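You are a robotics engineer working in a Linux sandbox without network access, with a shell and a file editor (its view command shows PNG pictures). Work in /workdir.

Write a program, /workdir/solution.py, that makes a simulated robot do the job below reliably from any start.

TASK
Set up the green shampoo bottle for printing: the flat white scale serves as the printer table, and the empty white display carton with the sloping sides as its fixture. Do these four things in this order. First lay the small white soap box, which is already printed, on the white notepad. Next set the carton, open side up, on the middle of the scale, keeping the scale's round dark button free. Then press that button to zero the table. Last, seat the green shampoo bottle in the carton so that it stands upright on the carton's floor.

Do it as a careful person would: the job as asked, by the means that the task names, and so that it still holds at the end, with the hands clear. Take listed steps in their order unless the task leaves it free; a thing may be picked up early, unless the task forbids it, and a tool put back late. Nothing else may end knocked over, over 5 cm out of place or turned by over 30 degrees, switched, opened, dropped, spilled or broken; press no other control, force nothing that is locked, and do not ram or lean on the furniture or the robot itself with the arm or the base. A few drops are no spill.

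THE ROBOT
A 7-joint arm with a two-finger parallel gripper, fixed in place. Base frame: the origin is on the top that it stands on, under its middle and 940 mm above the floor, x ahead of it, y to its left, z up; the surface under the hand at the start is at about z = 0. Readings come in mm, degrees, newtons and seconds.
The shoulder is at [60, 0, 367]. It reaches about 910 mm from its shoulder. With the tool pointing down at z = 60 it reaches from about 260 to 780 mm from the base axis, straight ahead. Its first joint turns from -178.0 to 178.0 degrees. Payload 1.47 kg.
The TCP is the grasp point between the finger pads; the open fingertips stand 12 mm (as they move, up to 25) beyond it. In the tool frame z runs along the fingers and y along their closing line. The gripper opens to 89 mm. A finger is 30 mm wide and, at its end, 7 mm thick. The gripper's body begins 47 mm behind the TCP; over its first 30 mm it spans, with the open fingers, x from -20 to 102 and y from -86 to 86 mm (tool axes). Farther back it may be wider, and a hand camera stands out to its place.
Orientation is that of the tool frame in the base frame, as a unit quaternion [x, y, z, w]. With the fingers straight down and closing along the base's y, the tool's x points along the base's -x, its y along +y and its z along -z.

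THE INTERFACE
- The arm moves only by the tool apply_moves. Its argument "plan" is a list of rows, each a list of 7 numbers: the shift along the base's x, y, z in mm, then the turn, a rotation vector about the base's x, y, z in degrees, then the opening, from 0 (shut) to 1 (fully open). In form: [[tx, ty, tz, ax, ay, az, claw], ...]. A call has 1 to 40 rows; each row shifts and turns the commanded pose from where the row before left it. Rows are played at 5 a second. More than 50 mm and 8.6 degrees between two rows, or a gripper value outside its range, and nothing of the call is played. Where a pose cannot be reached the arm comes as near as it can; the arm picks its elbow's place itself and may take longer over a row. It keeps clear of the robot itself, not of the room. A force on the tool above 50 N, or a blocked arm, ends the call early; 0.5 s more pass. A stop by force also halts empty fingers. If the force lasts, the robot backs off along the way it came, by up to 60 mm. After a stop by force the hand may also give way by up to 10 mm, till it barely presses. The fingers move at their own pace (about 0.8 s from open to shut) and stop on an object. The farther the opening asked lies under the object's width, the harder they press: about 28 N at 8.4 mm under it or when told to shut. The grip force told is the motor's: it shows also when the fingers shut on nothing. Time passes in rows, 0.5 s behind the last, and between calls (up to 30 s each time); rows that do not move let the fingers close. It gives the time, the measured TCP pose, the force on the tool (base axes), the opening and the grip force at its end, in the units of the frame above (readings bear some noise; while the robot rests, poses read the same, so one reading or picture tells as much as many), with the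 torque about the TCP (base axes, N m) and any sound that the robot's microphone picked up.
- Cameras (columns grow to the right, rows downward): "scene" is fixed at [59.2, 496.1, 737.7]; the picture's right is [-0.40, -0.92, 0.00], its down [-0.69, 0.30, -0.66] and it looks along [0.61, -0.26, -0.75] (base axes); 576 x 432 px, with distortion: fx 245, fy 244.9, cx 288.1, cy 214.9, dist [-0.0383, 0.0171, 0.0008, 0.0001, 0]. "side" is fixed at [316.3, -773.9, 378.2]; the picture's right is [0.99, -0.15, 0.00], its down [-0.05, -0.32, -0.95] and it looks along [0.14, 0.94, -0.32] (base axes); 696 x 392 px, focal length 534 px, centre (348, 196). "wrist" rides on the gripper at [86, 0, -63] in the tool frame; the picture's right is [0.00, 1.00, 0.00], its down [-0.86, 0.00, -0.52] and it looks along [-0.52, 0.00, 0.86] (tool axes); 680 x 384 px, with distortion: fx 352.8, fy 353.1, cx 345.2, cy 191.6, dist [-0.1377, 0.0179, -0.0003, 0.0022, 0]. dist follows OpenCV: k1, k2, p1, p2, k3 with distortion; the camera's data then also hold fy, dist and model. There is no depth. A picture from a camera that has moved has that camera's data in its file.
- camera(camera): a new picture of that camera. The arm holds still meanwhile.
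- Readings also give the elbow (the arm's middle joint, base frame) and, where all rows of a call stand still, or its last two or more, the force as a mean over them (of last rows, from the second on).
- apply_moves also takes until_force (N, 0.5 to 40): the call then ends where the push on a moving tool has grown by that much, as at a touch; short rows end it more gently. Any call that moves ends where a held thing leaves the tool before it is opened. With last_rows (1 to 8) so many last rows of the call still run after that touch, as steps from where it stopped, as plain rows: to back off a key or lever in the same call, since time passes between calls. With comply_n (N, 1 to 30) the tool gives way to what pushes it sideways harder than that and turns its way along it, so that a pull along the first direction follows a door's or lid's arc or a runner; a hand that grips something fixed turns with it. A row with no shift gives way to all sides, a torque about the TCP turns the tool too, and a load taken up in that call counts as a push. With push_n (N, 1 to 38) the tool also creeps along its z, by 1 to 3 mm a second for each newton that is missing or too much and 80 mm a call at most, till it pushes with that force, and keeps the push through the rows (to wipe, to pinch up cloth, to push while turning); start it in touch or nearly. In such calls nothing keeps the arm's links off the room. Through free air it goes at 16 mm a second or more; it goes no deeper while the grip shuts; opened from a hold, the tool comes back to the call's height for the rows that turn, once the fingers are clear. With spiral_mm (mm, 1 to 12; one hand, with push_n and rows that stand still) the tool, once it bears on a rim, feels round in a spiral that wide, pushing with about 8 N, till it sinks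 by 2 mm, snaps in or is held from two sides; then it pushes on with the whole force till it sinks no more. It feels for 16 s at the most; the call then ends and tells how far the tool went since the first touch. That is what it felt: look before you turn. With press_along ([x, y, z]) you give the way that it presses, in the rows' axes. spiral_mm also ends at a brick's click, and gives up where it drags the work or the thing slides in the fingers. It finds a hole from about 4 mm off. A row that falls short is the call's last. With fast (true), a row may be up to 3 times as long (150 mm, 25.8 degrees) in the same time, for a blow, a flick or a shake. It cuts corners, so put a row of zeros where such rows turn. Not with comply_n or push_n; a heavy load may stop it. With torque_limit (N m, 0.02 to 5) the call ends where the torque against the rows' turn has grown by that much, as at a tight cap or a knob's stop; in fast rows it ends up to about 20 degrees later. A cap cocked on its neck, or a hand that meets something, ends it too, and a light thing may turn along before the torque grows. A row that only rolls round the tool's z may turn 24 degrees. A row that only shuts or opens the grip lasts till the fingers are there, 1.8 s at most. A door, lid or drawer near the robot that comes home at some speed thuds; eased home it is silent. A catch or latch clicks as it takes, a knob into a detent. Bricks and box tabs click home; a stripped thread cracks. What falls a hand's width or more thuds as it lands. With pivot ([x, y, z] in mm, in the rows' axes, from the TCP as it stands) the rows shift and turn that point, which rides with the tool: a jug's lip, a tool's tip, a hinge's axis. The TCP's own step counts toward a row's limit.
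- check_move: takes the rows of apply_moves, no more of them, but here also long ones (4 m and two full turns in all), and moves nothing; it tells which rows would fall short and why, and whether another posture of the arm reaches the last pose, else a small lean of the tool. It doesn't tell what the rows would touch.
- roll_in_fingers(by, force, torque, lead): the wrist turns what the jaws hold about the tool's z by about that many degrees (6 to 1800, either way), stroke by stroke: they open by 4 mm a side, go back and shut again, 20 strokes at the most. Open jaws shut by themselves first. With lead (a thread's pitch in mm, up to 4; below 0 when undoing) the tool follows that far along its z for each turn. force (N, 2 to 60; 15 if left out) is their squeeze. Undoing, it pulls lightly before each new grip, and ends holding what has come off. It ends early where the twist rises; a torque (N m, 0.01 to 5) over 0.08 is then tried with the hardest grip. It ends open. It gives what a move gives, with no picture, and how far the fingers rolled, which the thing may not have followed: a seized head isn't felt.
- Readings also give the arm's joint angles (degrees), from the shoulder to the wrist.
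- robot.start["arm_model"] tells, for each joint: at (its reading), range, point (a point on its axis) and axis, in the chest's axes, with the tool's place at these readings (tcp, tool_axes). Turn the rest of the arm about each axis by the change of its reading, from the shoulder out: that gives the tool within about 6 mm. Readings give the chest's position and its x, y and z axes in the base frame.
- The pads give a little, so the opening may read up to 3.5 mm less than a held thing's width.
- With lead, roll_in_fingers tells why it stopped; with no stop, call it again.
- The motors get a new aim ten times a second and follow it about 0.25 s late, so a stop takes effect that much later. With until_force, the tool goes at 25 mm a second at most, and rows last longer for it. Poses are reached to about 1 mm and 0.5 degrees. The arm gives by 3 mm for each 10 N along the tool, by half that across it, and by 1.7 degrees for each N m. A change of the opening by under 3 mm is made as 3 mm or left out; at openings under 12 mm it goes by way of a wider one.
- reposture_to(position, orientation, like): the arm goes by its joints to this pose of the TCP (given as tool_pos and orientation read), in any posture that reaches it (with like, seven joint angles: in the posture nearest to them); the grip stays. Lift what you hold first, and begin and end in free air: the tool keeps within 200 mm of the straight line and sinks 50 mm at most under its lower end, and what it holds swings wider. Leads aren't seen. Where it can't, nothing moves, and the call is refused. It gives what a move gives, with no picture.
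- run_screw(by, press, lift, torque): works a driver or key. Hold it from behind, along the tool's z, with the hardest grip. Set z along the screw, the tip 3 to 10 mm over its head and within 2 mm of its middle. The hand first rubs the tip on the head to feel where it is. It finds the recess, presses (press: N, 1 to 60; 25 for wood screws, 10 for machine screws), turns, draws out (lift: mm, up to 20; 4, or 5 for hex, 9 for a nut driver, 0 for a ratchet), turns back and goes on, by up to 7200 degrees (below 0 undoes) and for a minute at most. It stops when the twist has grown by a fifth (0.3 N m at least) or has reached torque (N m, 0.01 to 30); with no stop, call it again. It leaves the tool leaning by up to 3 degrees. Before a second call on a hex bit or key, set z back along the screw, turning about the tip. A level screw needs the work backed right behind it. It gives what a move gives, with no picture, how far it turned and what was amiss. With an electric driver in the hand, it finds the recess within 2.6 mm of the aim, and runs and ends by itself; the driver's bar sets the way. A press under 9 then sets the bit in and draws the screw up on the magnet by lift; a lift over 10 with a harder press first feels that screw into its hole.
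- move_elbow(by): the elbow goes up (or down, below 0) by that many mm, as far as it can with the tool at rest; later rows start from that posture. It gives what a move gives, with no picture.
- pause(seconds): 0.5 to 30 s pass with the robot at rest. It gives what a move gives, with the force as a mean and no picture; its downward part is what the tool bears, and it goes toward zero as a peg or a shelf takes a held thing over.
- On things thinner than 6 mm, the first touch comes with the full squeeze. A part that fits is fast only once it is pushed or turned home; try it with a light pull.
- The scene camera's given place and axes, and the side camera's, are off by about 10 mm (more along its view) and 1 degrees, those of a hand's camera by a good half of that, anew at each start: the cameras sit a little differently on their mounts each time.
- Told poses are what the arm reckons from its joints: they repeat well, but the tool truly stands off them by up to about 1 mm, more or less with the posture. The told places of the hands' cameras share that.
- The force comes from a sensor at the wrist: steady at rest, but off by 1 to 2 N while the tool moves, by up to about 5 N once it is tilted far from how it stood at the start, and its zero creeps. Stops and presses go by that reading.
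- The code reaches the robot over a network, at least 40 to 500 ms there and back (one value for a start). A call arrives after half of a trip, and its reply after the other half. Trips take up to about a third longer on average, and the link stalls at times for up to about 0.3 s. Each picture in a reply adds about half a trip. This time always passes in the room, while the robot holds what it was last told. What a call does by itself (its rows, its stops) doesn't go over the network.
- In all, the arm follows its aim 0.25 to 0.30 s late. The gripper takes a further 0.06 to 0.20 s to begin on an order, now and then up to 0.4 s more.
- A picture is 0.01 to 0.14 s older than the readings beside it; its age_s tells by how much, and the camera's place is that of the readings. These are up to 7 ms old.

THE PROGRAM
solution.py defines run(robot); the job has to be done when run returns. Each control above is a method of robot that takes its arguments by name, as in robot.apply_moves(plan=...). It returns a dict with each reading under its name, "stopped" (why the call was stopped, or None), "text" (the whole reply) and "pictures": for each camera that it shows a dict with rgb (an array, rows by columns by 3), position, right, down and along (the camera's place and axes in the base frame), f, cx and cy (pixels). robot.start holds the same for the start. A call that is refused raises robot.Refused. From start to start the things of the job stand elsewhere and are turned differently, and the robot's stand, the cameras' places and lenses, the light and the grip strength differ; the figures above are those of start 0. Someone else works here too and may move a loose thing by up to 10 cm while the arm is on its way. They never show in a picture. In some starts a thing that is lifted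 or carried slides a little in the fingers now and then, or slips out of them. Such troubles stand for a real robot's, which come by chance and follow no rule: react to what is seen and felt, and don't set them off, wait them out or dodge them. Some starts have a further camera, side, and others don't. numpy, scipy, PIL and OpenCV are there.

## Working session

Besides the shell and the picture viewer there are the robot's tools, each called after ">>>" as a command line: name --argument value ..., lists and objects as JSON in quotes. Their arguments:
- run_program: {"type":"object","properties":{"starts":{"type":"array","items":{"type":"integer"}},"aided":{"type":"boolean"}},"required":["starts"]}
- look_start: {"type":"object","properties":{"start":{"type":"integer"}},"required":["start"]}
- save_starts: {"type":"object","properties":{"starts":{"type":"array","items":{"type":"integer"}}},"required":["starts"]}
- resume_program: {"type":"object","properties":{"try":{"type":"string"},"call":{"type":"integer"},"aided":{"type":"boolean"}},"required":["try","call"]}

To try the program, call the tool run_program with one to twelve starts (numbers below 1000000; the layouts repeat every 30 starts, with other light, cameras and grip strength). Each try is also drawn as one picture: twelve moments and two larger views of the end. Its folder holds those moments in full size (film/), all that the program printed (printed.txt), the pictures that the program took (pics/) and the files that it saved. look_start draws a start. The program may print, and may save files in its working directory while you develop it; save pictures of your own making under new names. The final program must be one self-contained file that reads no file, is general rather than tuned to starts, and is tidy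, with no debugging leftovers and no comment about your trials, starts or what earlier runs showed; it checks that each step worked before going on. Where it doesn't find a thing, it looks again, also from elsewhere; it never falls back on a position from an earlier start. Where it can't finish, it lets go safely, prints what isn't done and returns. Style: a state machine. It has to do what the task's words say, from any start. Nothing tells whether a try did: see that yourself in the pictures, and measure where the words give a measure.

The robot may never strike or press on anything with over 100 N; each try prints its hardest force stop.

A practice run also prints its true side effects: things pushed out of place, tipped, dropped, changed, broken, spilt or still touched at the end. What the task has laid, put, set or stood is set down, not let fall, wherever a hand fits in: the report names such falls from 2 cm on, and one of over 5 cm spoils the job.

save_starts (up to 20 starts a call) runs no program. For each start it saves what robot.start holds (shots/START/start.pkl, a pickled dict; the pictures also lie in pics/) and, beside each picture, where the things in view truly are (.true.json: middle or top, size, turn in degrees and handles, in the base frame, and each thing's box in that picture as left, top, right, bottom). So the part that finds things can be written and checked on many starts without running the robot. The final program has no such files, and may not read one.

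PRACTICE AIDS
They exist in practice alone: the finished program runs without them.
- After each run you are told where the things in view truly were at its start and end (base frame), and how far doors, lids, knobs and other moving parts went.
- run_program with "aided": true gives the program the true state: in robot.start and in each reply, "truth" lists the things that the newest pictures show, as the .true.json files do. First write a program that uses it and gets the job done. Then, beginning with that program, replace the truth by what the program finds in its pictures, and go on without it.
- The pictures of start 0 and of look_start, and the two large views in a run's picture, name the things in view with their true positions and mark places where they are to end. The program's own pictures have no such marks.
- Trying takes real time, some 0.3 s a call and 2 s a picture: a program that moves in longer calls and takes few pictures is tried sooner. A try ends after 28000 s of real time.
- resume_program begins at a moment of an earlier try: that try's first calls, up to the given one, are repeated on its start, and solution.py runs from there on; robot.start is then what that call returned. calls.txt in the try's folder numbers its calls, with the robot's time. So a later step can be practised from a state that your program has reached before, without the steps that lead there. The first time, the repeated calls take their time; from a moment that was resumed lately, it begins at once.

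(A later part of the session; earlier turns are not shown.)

View /workdir/dev/sheet_551798.png

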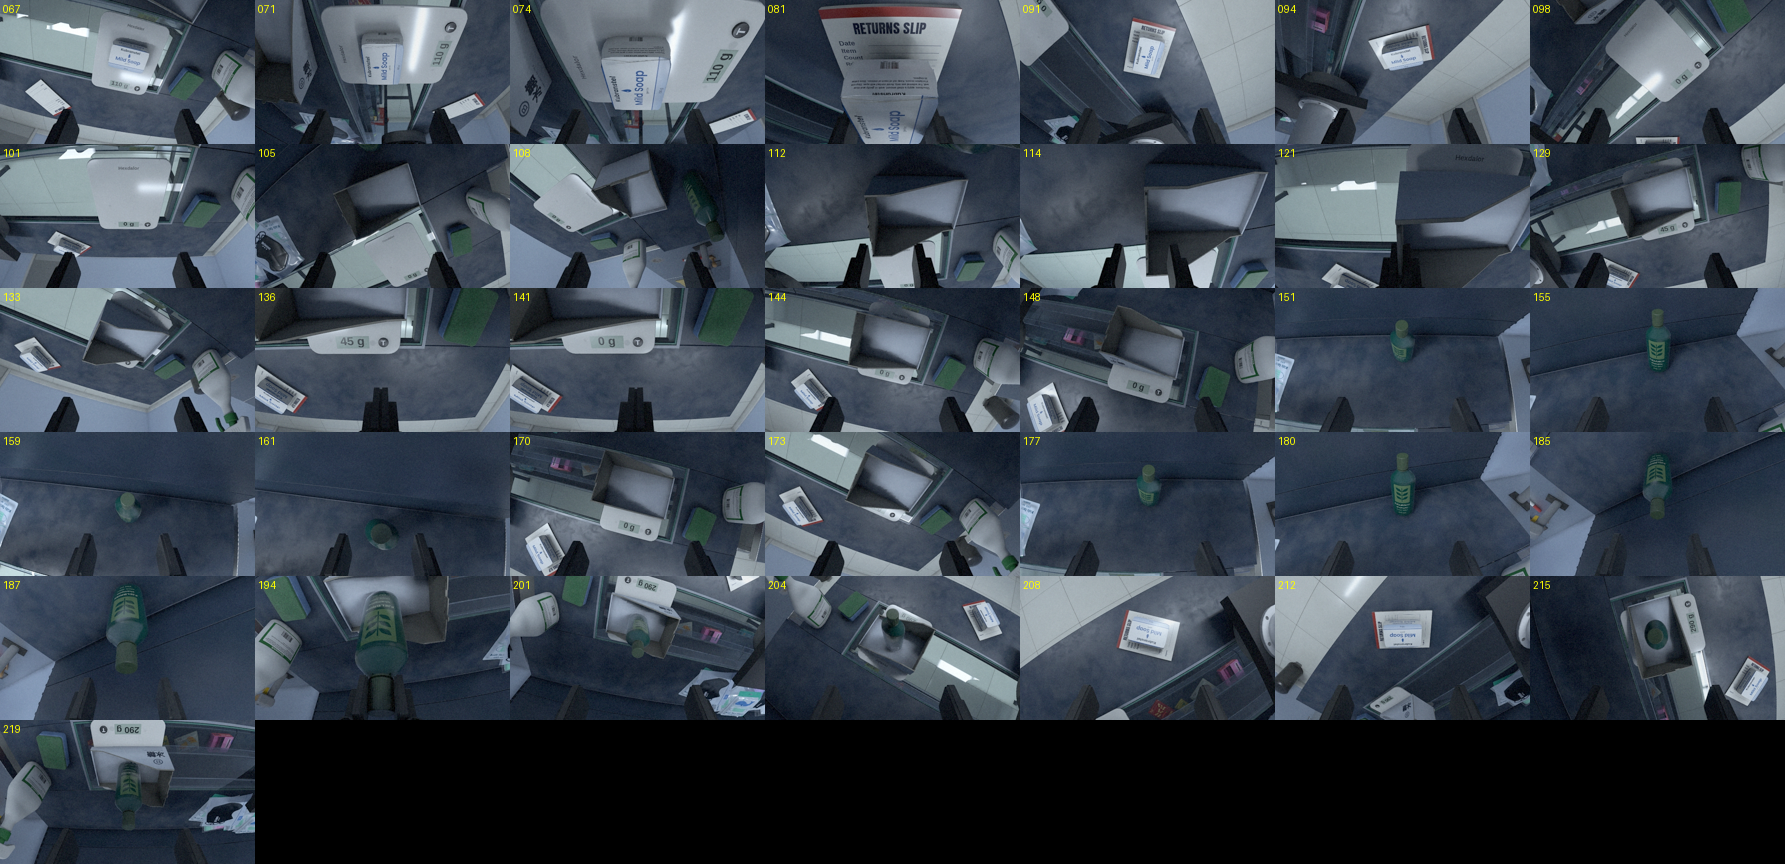

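View /workdir/dev/sheet_559499.png

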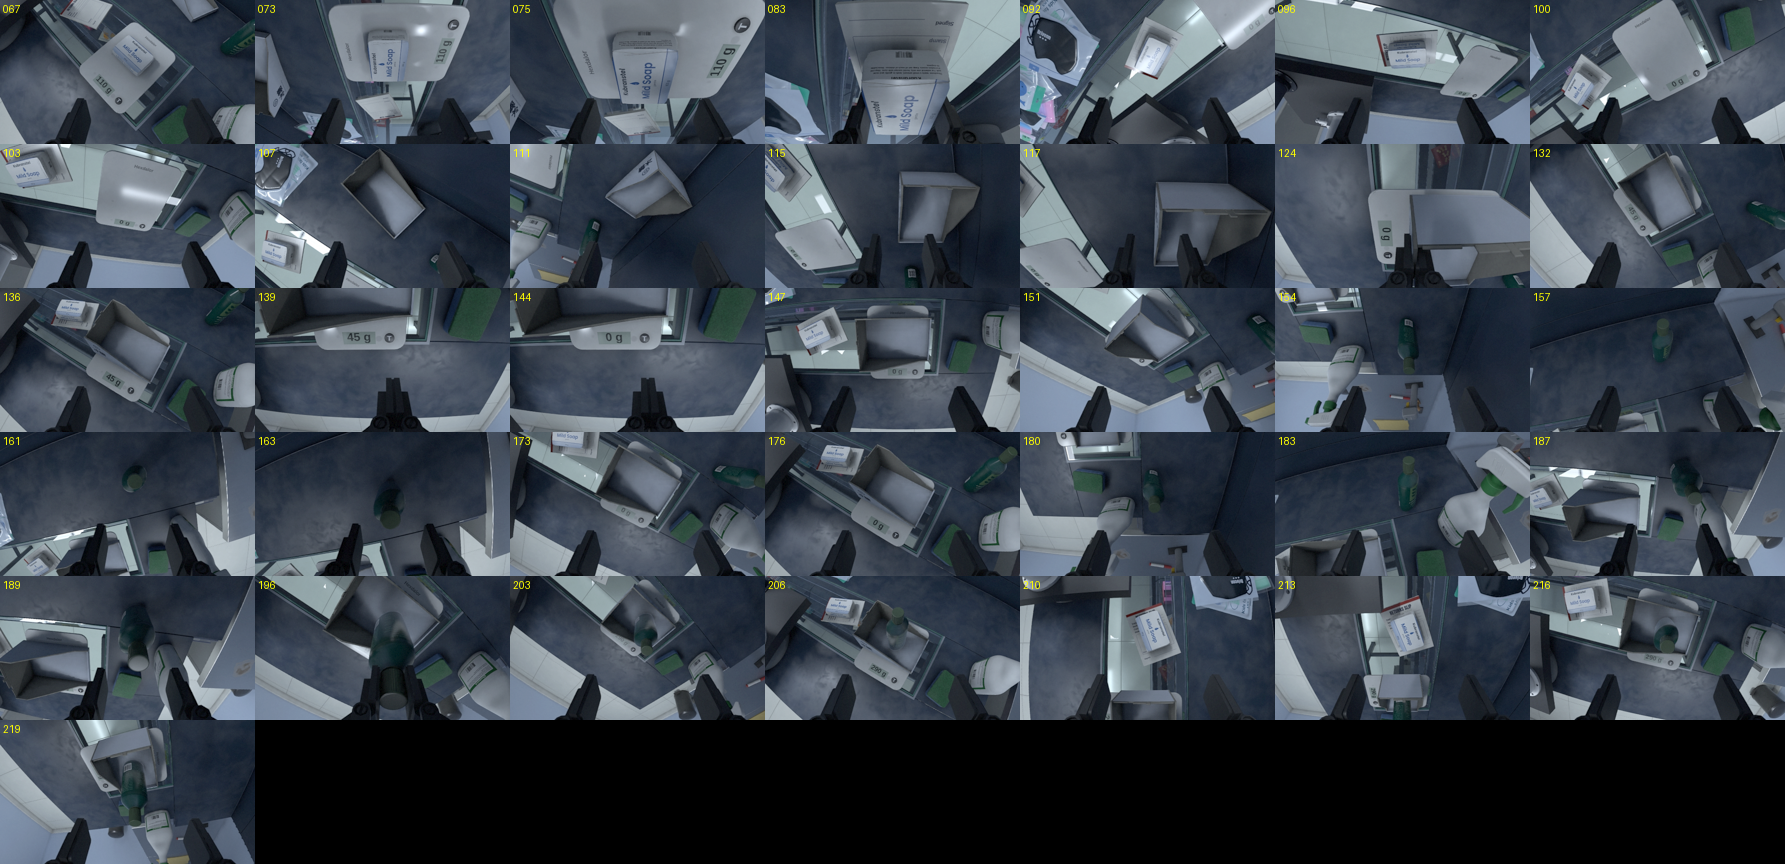

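>>> run_program --starts '[600030,731462,384200]'

```text
start 600030: the program ran to its end; ended at 394 s after 188 calls; force stops 0; side effects: none; picture: runs/055_start600030/film.png
truly, at the start (base frame, mm): soap box middle [529.0, -178.0, 35.0], turned -45.0 degrees; returns pad middle [244.0, 96.0, 3.0], turned -77.0 degrees; display carton middle [624.0, 107.0, 48.0], turned -46.0 degrees; kitchen scale pan top [529.0, -178.0, 18.0], turned -45.0 degrees; kitchen scale tare button middle [494.0, -290.0, 19.0], slid to -0.0 (shut 0.0, open 2.0); shampoo bottle middle [741.0, 63.0, 91.0], turned -46.0 degrees; display carton top [624.0, 107.0, 3.0], turned -46.0 degrees; kitchen scale middle [516.0, -191.0, 9.0], turned -45.0 degrees; sponge middle [629.0, -353.0, 16.0]; spray bottle trigger middle [736.0, -390.0, 225.0], turned to -0.0 degrees (shut 0.0, open 20.0); spray bottle middle [757.0, -360.0, 135.0], turned 55.0 degrees
truly, at the end (base frame, mm): soap box middle [246.0, 95.0, 23.0], turned 11.0 degrees; returns pad middle [243.0, 97.0, 3.0], turned -77.0 degrees; display carton middle [526.0, -175.0, 65.0], turned 45.0 degrees; kitchen scale pan top [529.0, -178.0, 18.0], turned -45.0 degrees; kitchen scale tare button middle [494.0, -290.0, 19.0], slid to -0.0 (shut 0.0, open 2.0); shampoo bottle middle [522.0, -175.0, 112.0], turned -61.0 degrees; display carton top [526.0, -175.0, 21.0], turned 45.0 degrees
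truly, parts that move: kitchen scale tare button slides from 0 (shut) to 2 (open) mm: -0 at the start, -0 to 1.6 on the way, -0 at the end; spray bottle trigger turns from 0 (shut) to 20 (open) degrees: -0 at the start, -0 to -0 on the way, -0 at the end
CARRY: stopped in row 15: the held thing left the tool; the commanded pose is now the measured one
Done.

start 731462: the program ran to its end; ended at 377 s after 166 calls; force stops 0; side effects: none; picture: runs/055_start731462/film.png
truly, at the start (base frame, mm): soap box middle [450.0, 148.0, 35.0], turned 0.0 degrees; returns pad middle [254.0, 148.0, 3.0], turned 119.0 degrees; display carton middle [261.0, 408.0, 48.0], turned 8.0 degrees; kitchen scale pan top [450.0, 148.0, 18.0], turned 0.0 degrees; kitchen scale tare button middle [505.0, 44.0, 19.0], slid to -0.0 (shut 0.0, open 2.0); shampoo bottle middle [568.0, 355.0, 91.0], turned -1.0 degrees; display carton top [261.0, 408.0, 3.0], turned 8.0 degrees; kitchen scale middle [450.0, 130.0, 9.0], turned 0.0 degrees; spray bottle trigger middle [746.0, 144.0, 225.0], turned to -0.0 degrees (shut 0.0, open 20.0); sponge middle [645.0, 95.0, 16.0]; spray bottle middle [740.0, 180.0, 135.0], turned 100.0 degrees
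truly, at the end (base frame, mm): soap box middle [254.0, 150.0, 23.0], turned 28.0 degrees; returns pad middle [254.0, 148.0, 3.0], turned 119.0 degrees; display carton middle [449.0, 149.0, 65.0], turned 90.0 degrees; kitchen scale tare button middle [505.0, 44.0, 19.0], slid to -0.0 (shut 0.0, open 2.0); shampoo bottle middle [448.0, 148.0, 112.0], turned -60.0 degrees; spray bottle trigger middle [746.0, 144.0, 225.0], turned to -0.0 degrees (shut 0.0, open 20.0)
truly, parts that move: kitchen scale tare button slides from 0 (shut) to 2 (open) mm: -0 at the start, -0 to 1.6 on the way, -0 at the end; spray bottle trigger turns from 0 (shut) to 20 (open) degrees: -0 at the start, -0 to -0 on the way, -0 at the end
Done.

start 384200: the program ran to its end; ended at 358 s after 185 calls; force stops 0; side effects: none; picture: runs/055_start384200/film.png
truly, at the start (base frame, mm): soap box middle [550.0, 98.0, 35.0], turned 0.0 degrees; returns pad middle [257.0, 89.0, 3.0], turned -113.0 degrees; display carton middle [577.0, 327.0, 48.0], turned -24.0 degrees; kitchen scale pan top [550.0, 98.0, 18.0], turned 0.0 degrees; kitchen scale tare button middle [605.0, -6.0, 19.0], slid to -0.0 (shut 0.0, open 2.0); shampoo bottle middle [790.0, 431.0, 91.0], turned 154.0 degrees; display carton top [577.0, 327.0, 3.0], turned -24.0 degrees; kitchen scale middle [550.0, 80.0, 9.0], turned 0.0 degrees; sponge middle [745.0, 45.0, 16.0]; spray bottle trigger middle [846.0, 94.0, 225.0], turned to -0.0 degrees (shut 0.0, open 20.0); spray bottle middle [840.0, 130.0, 135.0], turned 100.0 degrees
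truly, at the end (base frame, mm): soap box middle [258.0, 89.0, 23.0], turned -23.0 degrees; returns pad middle [257.0, 89.0, 3.0], turned -113.0 degrees; display carton middle [550.0, 97.0, 65.0], turned 90.0 degrees; kitchen scale pan top [550.0, 98.0, 18.0], turned 0.0 degrees; kitchen scale tare button middle [605.0, -6.0, 19.0], slid to -0.0 (shut 0.0, open 2.0); shampoo bottle middle [550.0, 98.0, 112.0], turned -146.0 degrees; display carton top [550.0, 97.0, 21.0], turned 90.0 degrees
truly, parts that move: kitchen scale tare button slides from 0 (shut) to 2 (open) mm: -0 at the start, -0 to 1.6 on the way, -0 at the end; spray bottle trigger turns from 0 (shut) to 20 (open) degrees: -0 at the start, -0 to -0 on the way, -0 at the end; barcode scanner trigger turns from 0 (shut) to 12 (open) degrees: -0 at the start, -0 to -0 on the way, -0 at the end
APPROACH: the carton has been moved
Done.
```

>>> run_program --starts '[912357,145348]'

```text
start 912357: the program ran to its end; ended at 339 s after 171 calls; force stops 0; side effects: none; picture: runs/056_start912357/film.png
truly, at the start (base frame, mm): soap box middle [148.0, -400.0, 35.0], turned -90.0 degrees; returns pad middle [97.0, -210.0, 3.0], turned -13.0 degrees; display carton middle [481.0, -395.0, 48.0], turned 176.0 degrees; kitchen scale pan top [148.0, -400.0, 18.0], turned -90.0 degrees; kitchen scale tare button middle [44.0, -455.0, 19.0], slid to -0.0 (shut 0.0, open 2.0); shampoo bottle middle [367.0, -634.0, 91.0], turned 48.0 degrees; display carton top [481.0, -395.0, 3.0], turned 176.0 degrees; kitchen scale middle [130.0, -400.0, 9.0], turned -90.0 degrees; spray bottle trigger middle [144.0, -696.0, 225.0], turned to -0.0 degrees (shut 0.0, open 20.0); sponge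 middle [95.0, -595.0, 16.0]; spray bottle middle [180.0, -690.0, 135.0], turned 10.0 degrees
truly, at the end (base frame, mm): soap box middle [95.0, -210.0, 23.0], turned -102.0 degrees; returns pad middle [97.0, -210.0, 3.0], turned -13.0 degrees; display carton middle [148.0, -395.0, 65.0], turned 0.0 degrees; kitchen scale pan top [148.0, -400.0, 18.0], turned -90.0 degrees; kitchen scale tare button middle [44.0, -455.0, 19.0], slid to -0.0 (shut 0.0, open 2.0); shampoo bottle middle [146.0, -394.0, 112.0], turned -42.0 degrees; display carton top [148.0, -395.0, 21.0], turned 0.0 degrees; spray bottle trigger middle [144.0, -696.0, 225.0], turned to -0.0 degrees (shut 0.0, open 20.0)
truly, parts that move: kitchen scale tare button slides from 0 (shut) to 2 (open) mm: -0 at the start, -0 to 1.6 on the way, -0 at the end; spray bottle trigger turns from 0 (shut) to 20 (open) degrees: -0 at the start, -0 to -0 on the way, -0 at the end
Done.

start 145348: the program ran to its end; ended at 322 s after 167 calls; force stops 0; side effects: none; picture: runs/056_start145348/film.png
truly, at the start (base frame, mm): soap box middle [529.0, -178.0, 35.0], turned -45.0 degrees; returns pad middle [218.0, 134.0, 3.0], turned 30.0 degrees; display carton middle [758.0, 26.0, 48.0], turned -129.0 degrees; kitchen scale pan top [529.0, -178.0, 18.0], turned -45.0 degrees; kitchen scale tare button middle [494.0, -290.0, 19.0], slid to -0.0 (shut 0.0, open 2.0); shampoo bottle middle [769.0, -206.0, 91.0], turned -12.0 degrees; display carton top [758.0, 26.0, 3.0], turned -129.0 degrees; black cloth mask pack middle [394.0, 264.0, 27.0], turned 54.0 degrees; kids mask pack middle [435.0, 254.0, 6.0], turned 121.0 degrees; pink and green mask pack middle [428.0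, 294.0, 22.0], turned 151.0 degrees; kids mask pack middle [339.0, 413.0, 45.0], turned 71.0 degrees; kids mask pack middle [292.0, 432.0, 67.0], turned 142.0 degrees; black cloth mask pack middle [295.0, 417.0, 31.0], turned 103.0 degrees; kids mask pack middle [305.0, 455.0, 57.0], turned 134.0 degrees; kids mask pack middle [333.0, 459.0, 21.0], turned 55.0 degrees; purple and pink mask pack middle [150.0, 437.0, 23.0], turned 68.0 degrees
truly, at the end (base frame, mm): soap box middle [220.0, 133.0, 23.0], turned 29.0 degrees; returns pad middle [218.0, 134.0, 3.0], turned 30.0 degrees; display carton middle [530.0, -178.0, 65.0], turned 45.0 degrees; kitchen scale pan top [529.0, -178.0, 18.0], turned -45.0 degrees; kitchen scale tare button middle [494.0, -290.0, 19.0], slid to -0.0 (shut 0.0, open 2.0); shampoo bottle middle [529.0, -178.0, 112.0], turned -56.0 degrees; display carton top [530.0, -178.0, 21.0], turned 45.0 degrees; spray bottle trigger middle [736.0, -390.0, 225.0], turned to -0.0 degrees (shut 0.0, open 20.0)
truly, parts that move: kitchen scale tare button slides from 0 (shut) to 2 (open) mm: -0 at the start, -0 to 1.6 on the way, -0 at the end; spray bottle trigger turns from 0 (shut) to 20 (open) degrees: -0 at the start, -0 to -0 on the way, -0 at the end
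Done.
```

```bash
cd /workdir && cmp solution.py dev/solution_048.py && echo same; grep -n "open(\|pickle\|truth\|imwrite\|\.save(\|import os\|import sys" solution.py; for d in runs/04[89]_* runs/05[0-6]_*; do [ -f $d/printed.txt ] && cmp -s $d/solution.py solution.py && echo "${d##*/} L$(( ${d##*start} % 30 )) slips=$(grep -c 'left the tool\|slipped' $d/printed.txt) last=$(tail -1 $d/printed.txt)"; done; python3 -c "
from PIL import Image, ImageDraw
import glob,os
for s,r0,a in [('600030','055',16)]:
    fs=sorted(glob.glob(f'runs/{r0}_start{s}/pics/*_wrist.png'))[a:]
    n=len(fs); c=7; w=1785//c; h=w*384//680; r=(n+c-1)//c
    W=Image.new('RGB',(w*c,h*r))
    for i,f in enumerate(fs):
        im=Image.open(f).convert('RGB').resize((w,h)).point(lambda v:int(255*(v/255)**0.7))
        ImageDraw.Draw(im).text((3,3),os.path.basename(f)[:3],fill=(255,255,0))
        W.paste(im,(w*(i%c),h*(i//c)))
    W.save(f'dev/sheet_{s}.png')
"
```

```text
same
048_start345555 L15 slips=0 last=Done.
048_start427136 L26 slips=0 last=Done.
048_start515255 L5 slips=0 last=Done.
048_start776971 L1 slips=0 last=Done.
049_start178309 L19 slips=0 last=Done.
049_start348345 L15 slips=0 last=Done.
049_start418115 L5 slips=2 last=Done.
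049_start669871 L1 slips=1 last=Done.
050_start101207 L17 slips=0 last=Done.
050_start556779 L9 slips=0 last=Done.
050_start77487 L27 slips=0 last=
050_start837352 L22 slips=0 last=Done.
051_start491197 L7 slips=0 last=Done.
051_start53532 L12 slips=0 last=Done.
051_start619285 L25 slips=0 last=Done.
051_start829884 L24 slips=0 last=Done.
052_start160998 L18 slips=0 last=Done.
052_start205746 L6 slips=0 last=Done.
052_start256363 L13 slips=3 last=Done.
052_start274223 L23 slips=0 last=Done.
053_start115114 L4 slips=0 last=Done.
053_start276881 L11 slips=0 last=Done.
053_start406563 L3 slips=0 last=Done.
053_start746654 L14 slips=0 last=Done.
054_start551798 L8 slips=1 last=Done.
054_start559499 L29 slips=1 last=Done.
054_start702706 L16 slips=0 last=Done.
054_start718611 L21 slips=0 last=Done.
055_start384200 L20 slips=0 last=Done.
055_start600030 L0 slips=1 last=Done.
055_start731462 L2 slips=0 last=Done.
056_start145348 L28 slips=0 last=Done.
056_start912357 L27 slips=0 last=Done.
```

View /workdir/dev/sheet_600030.png

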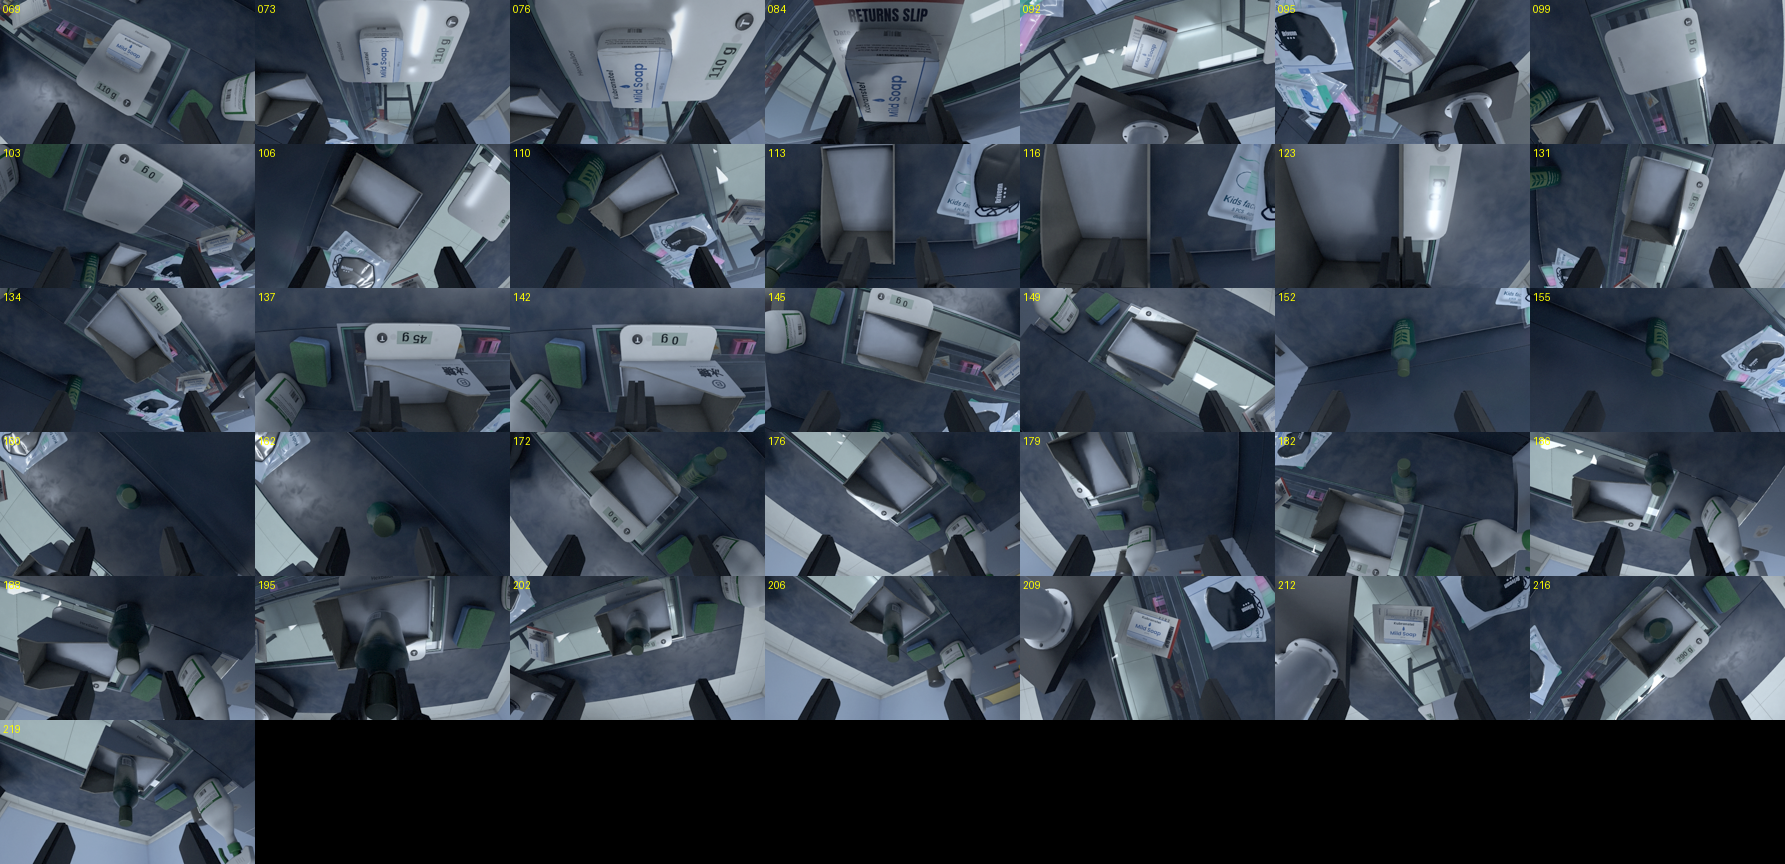

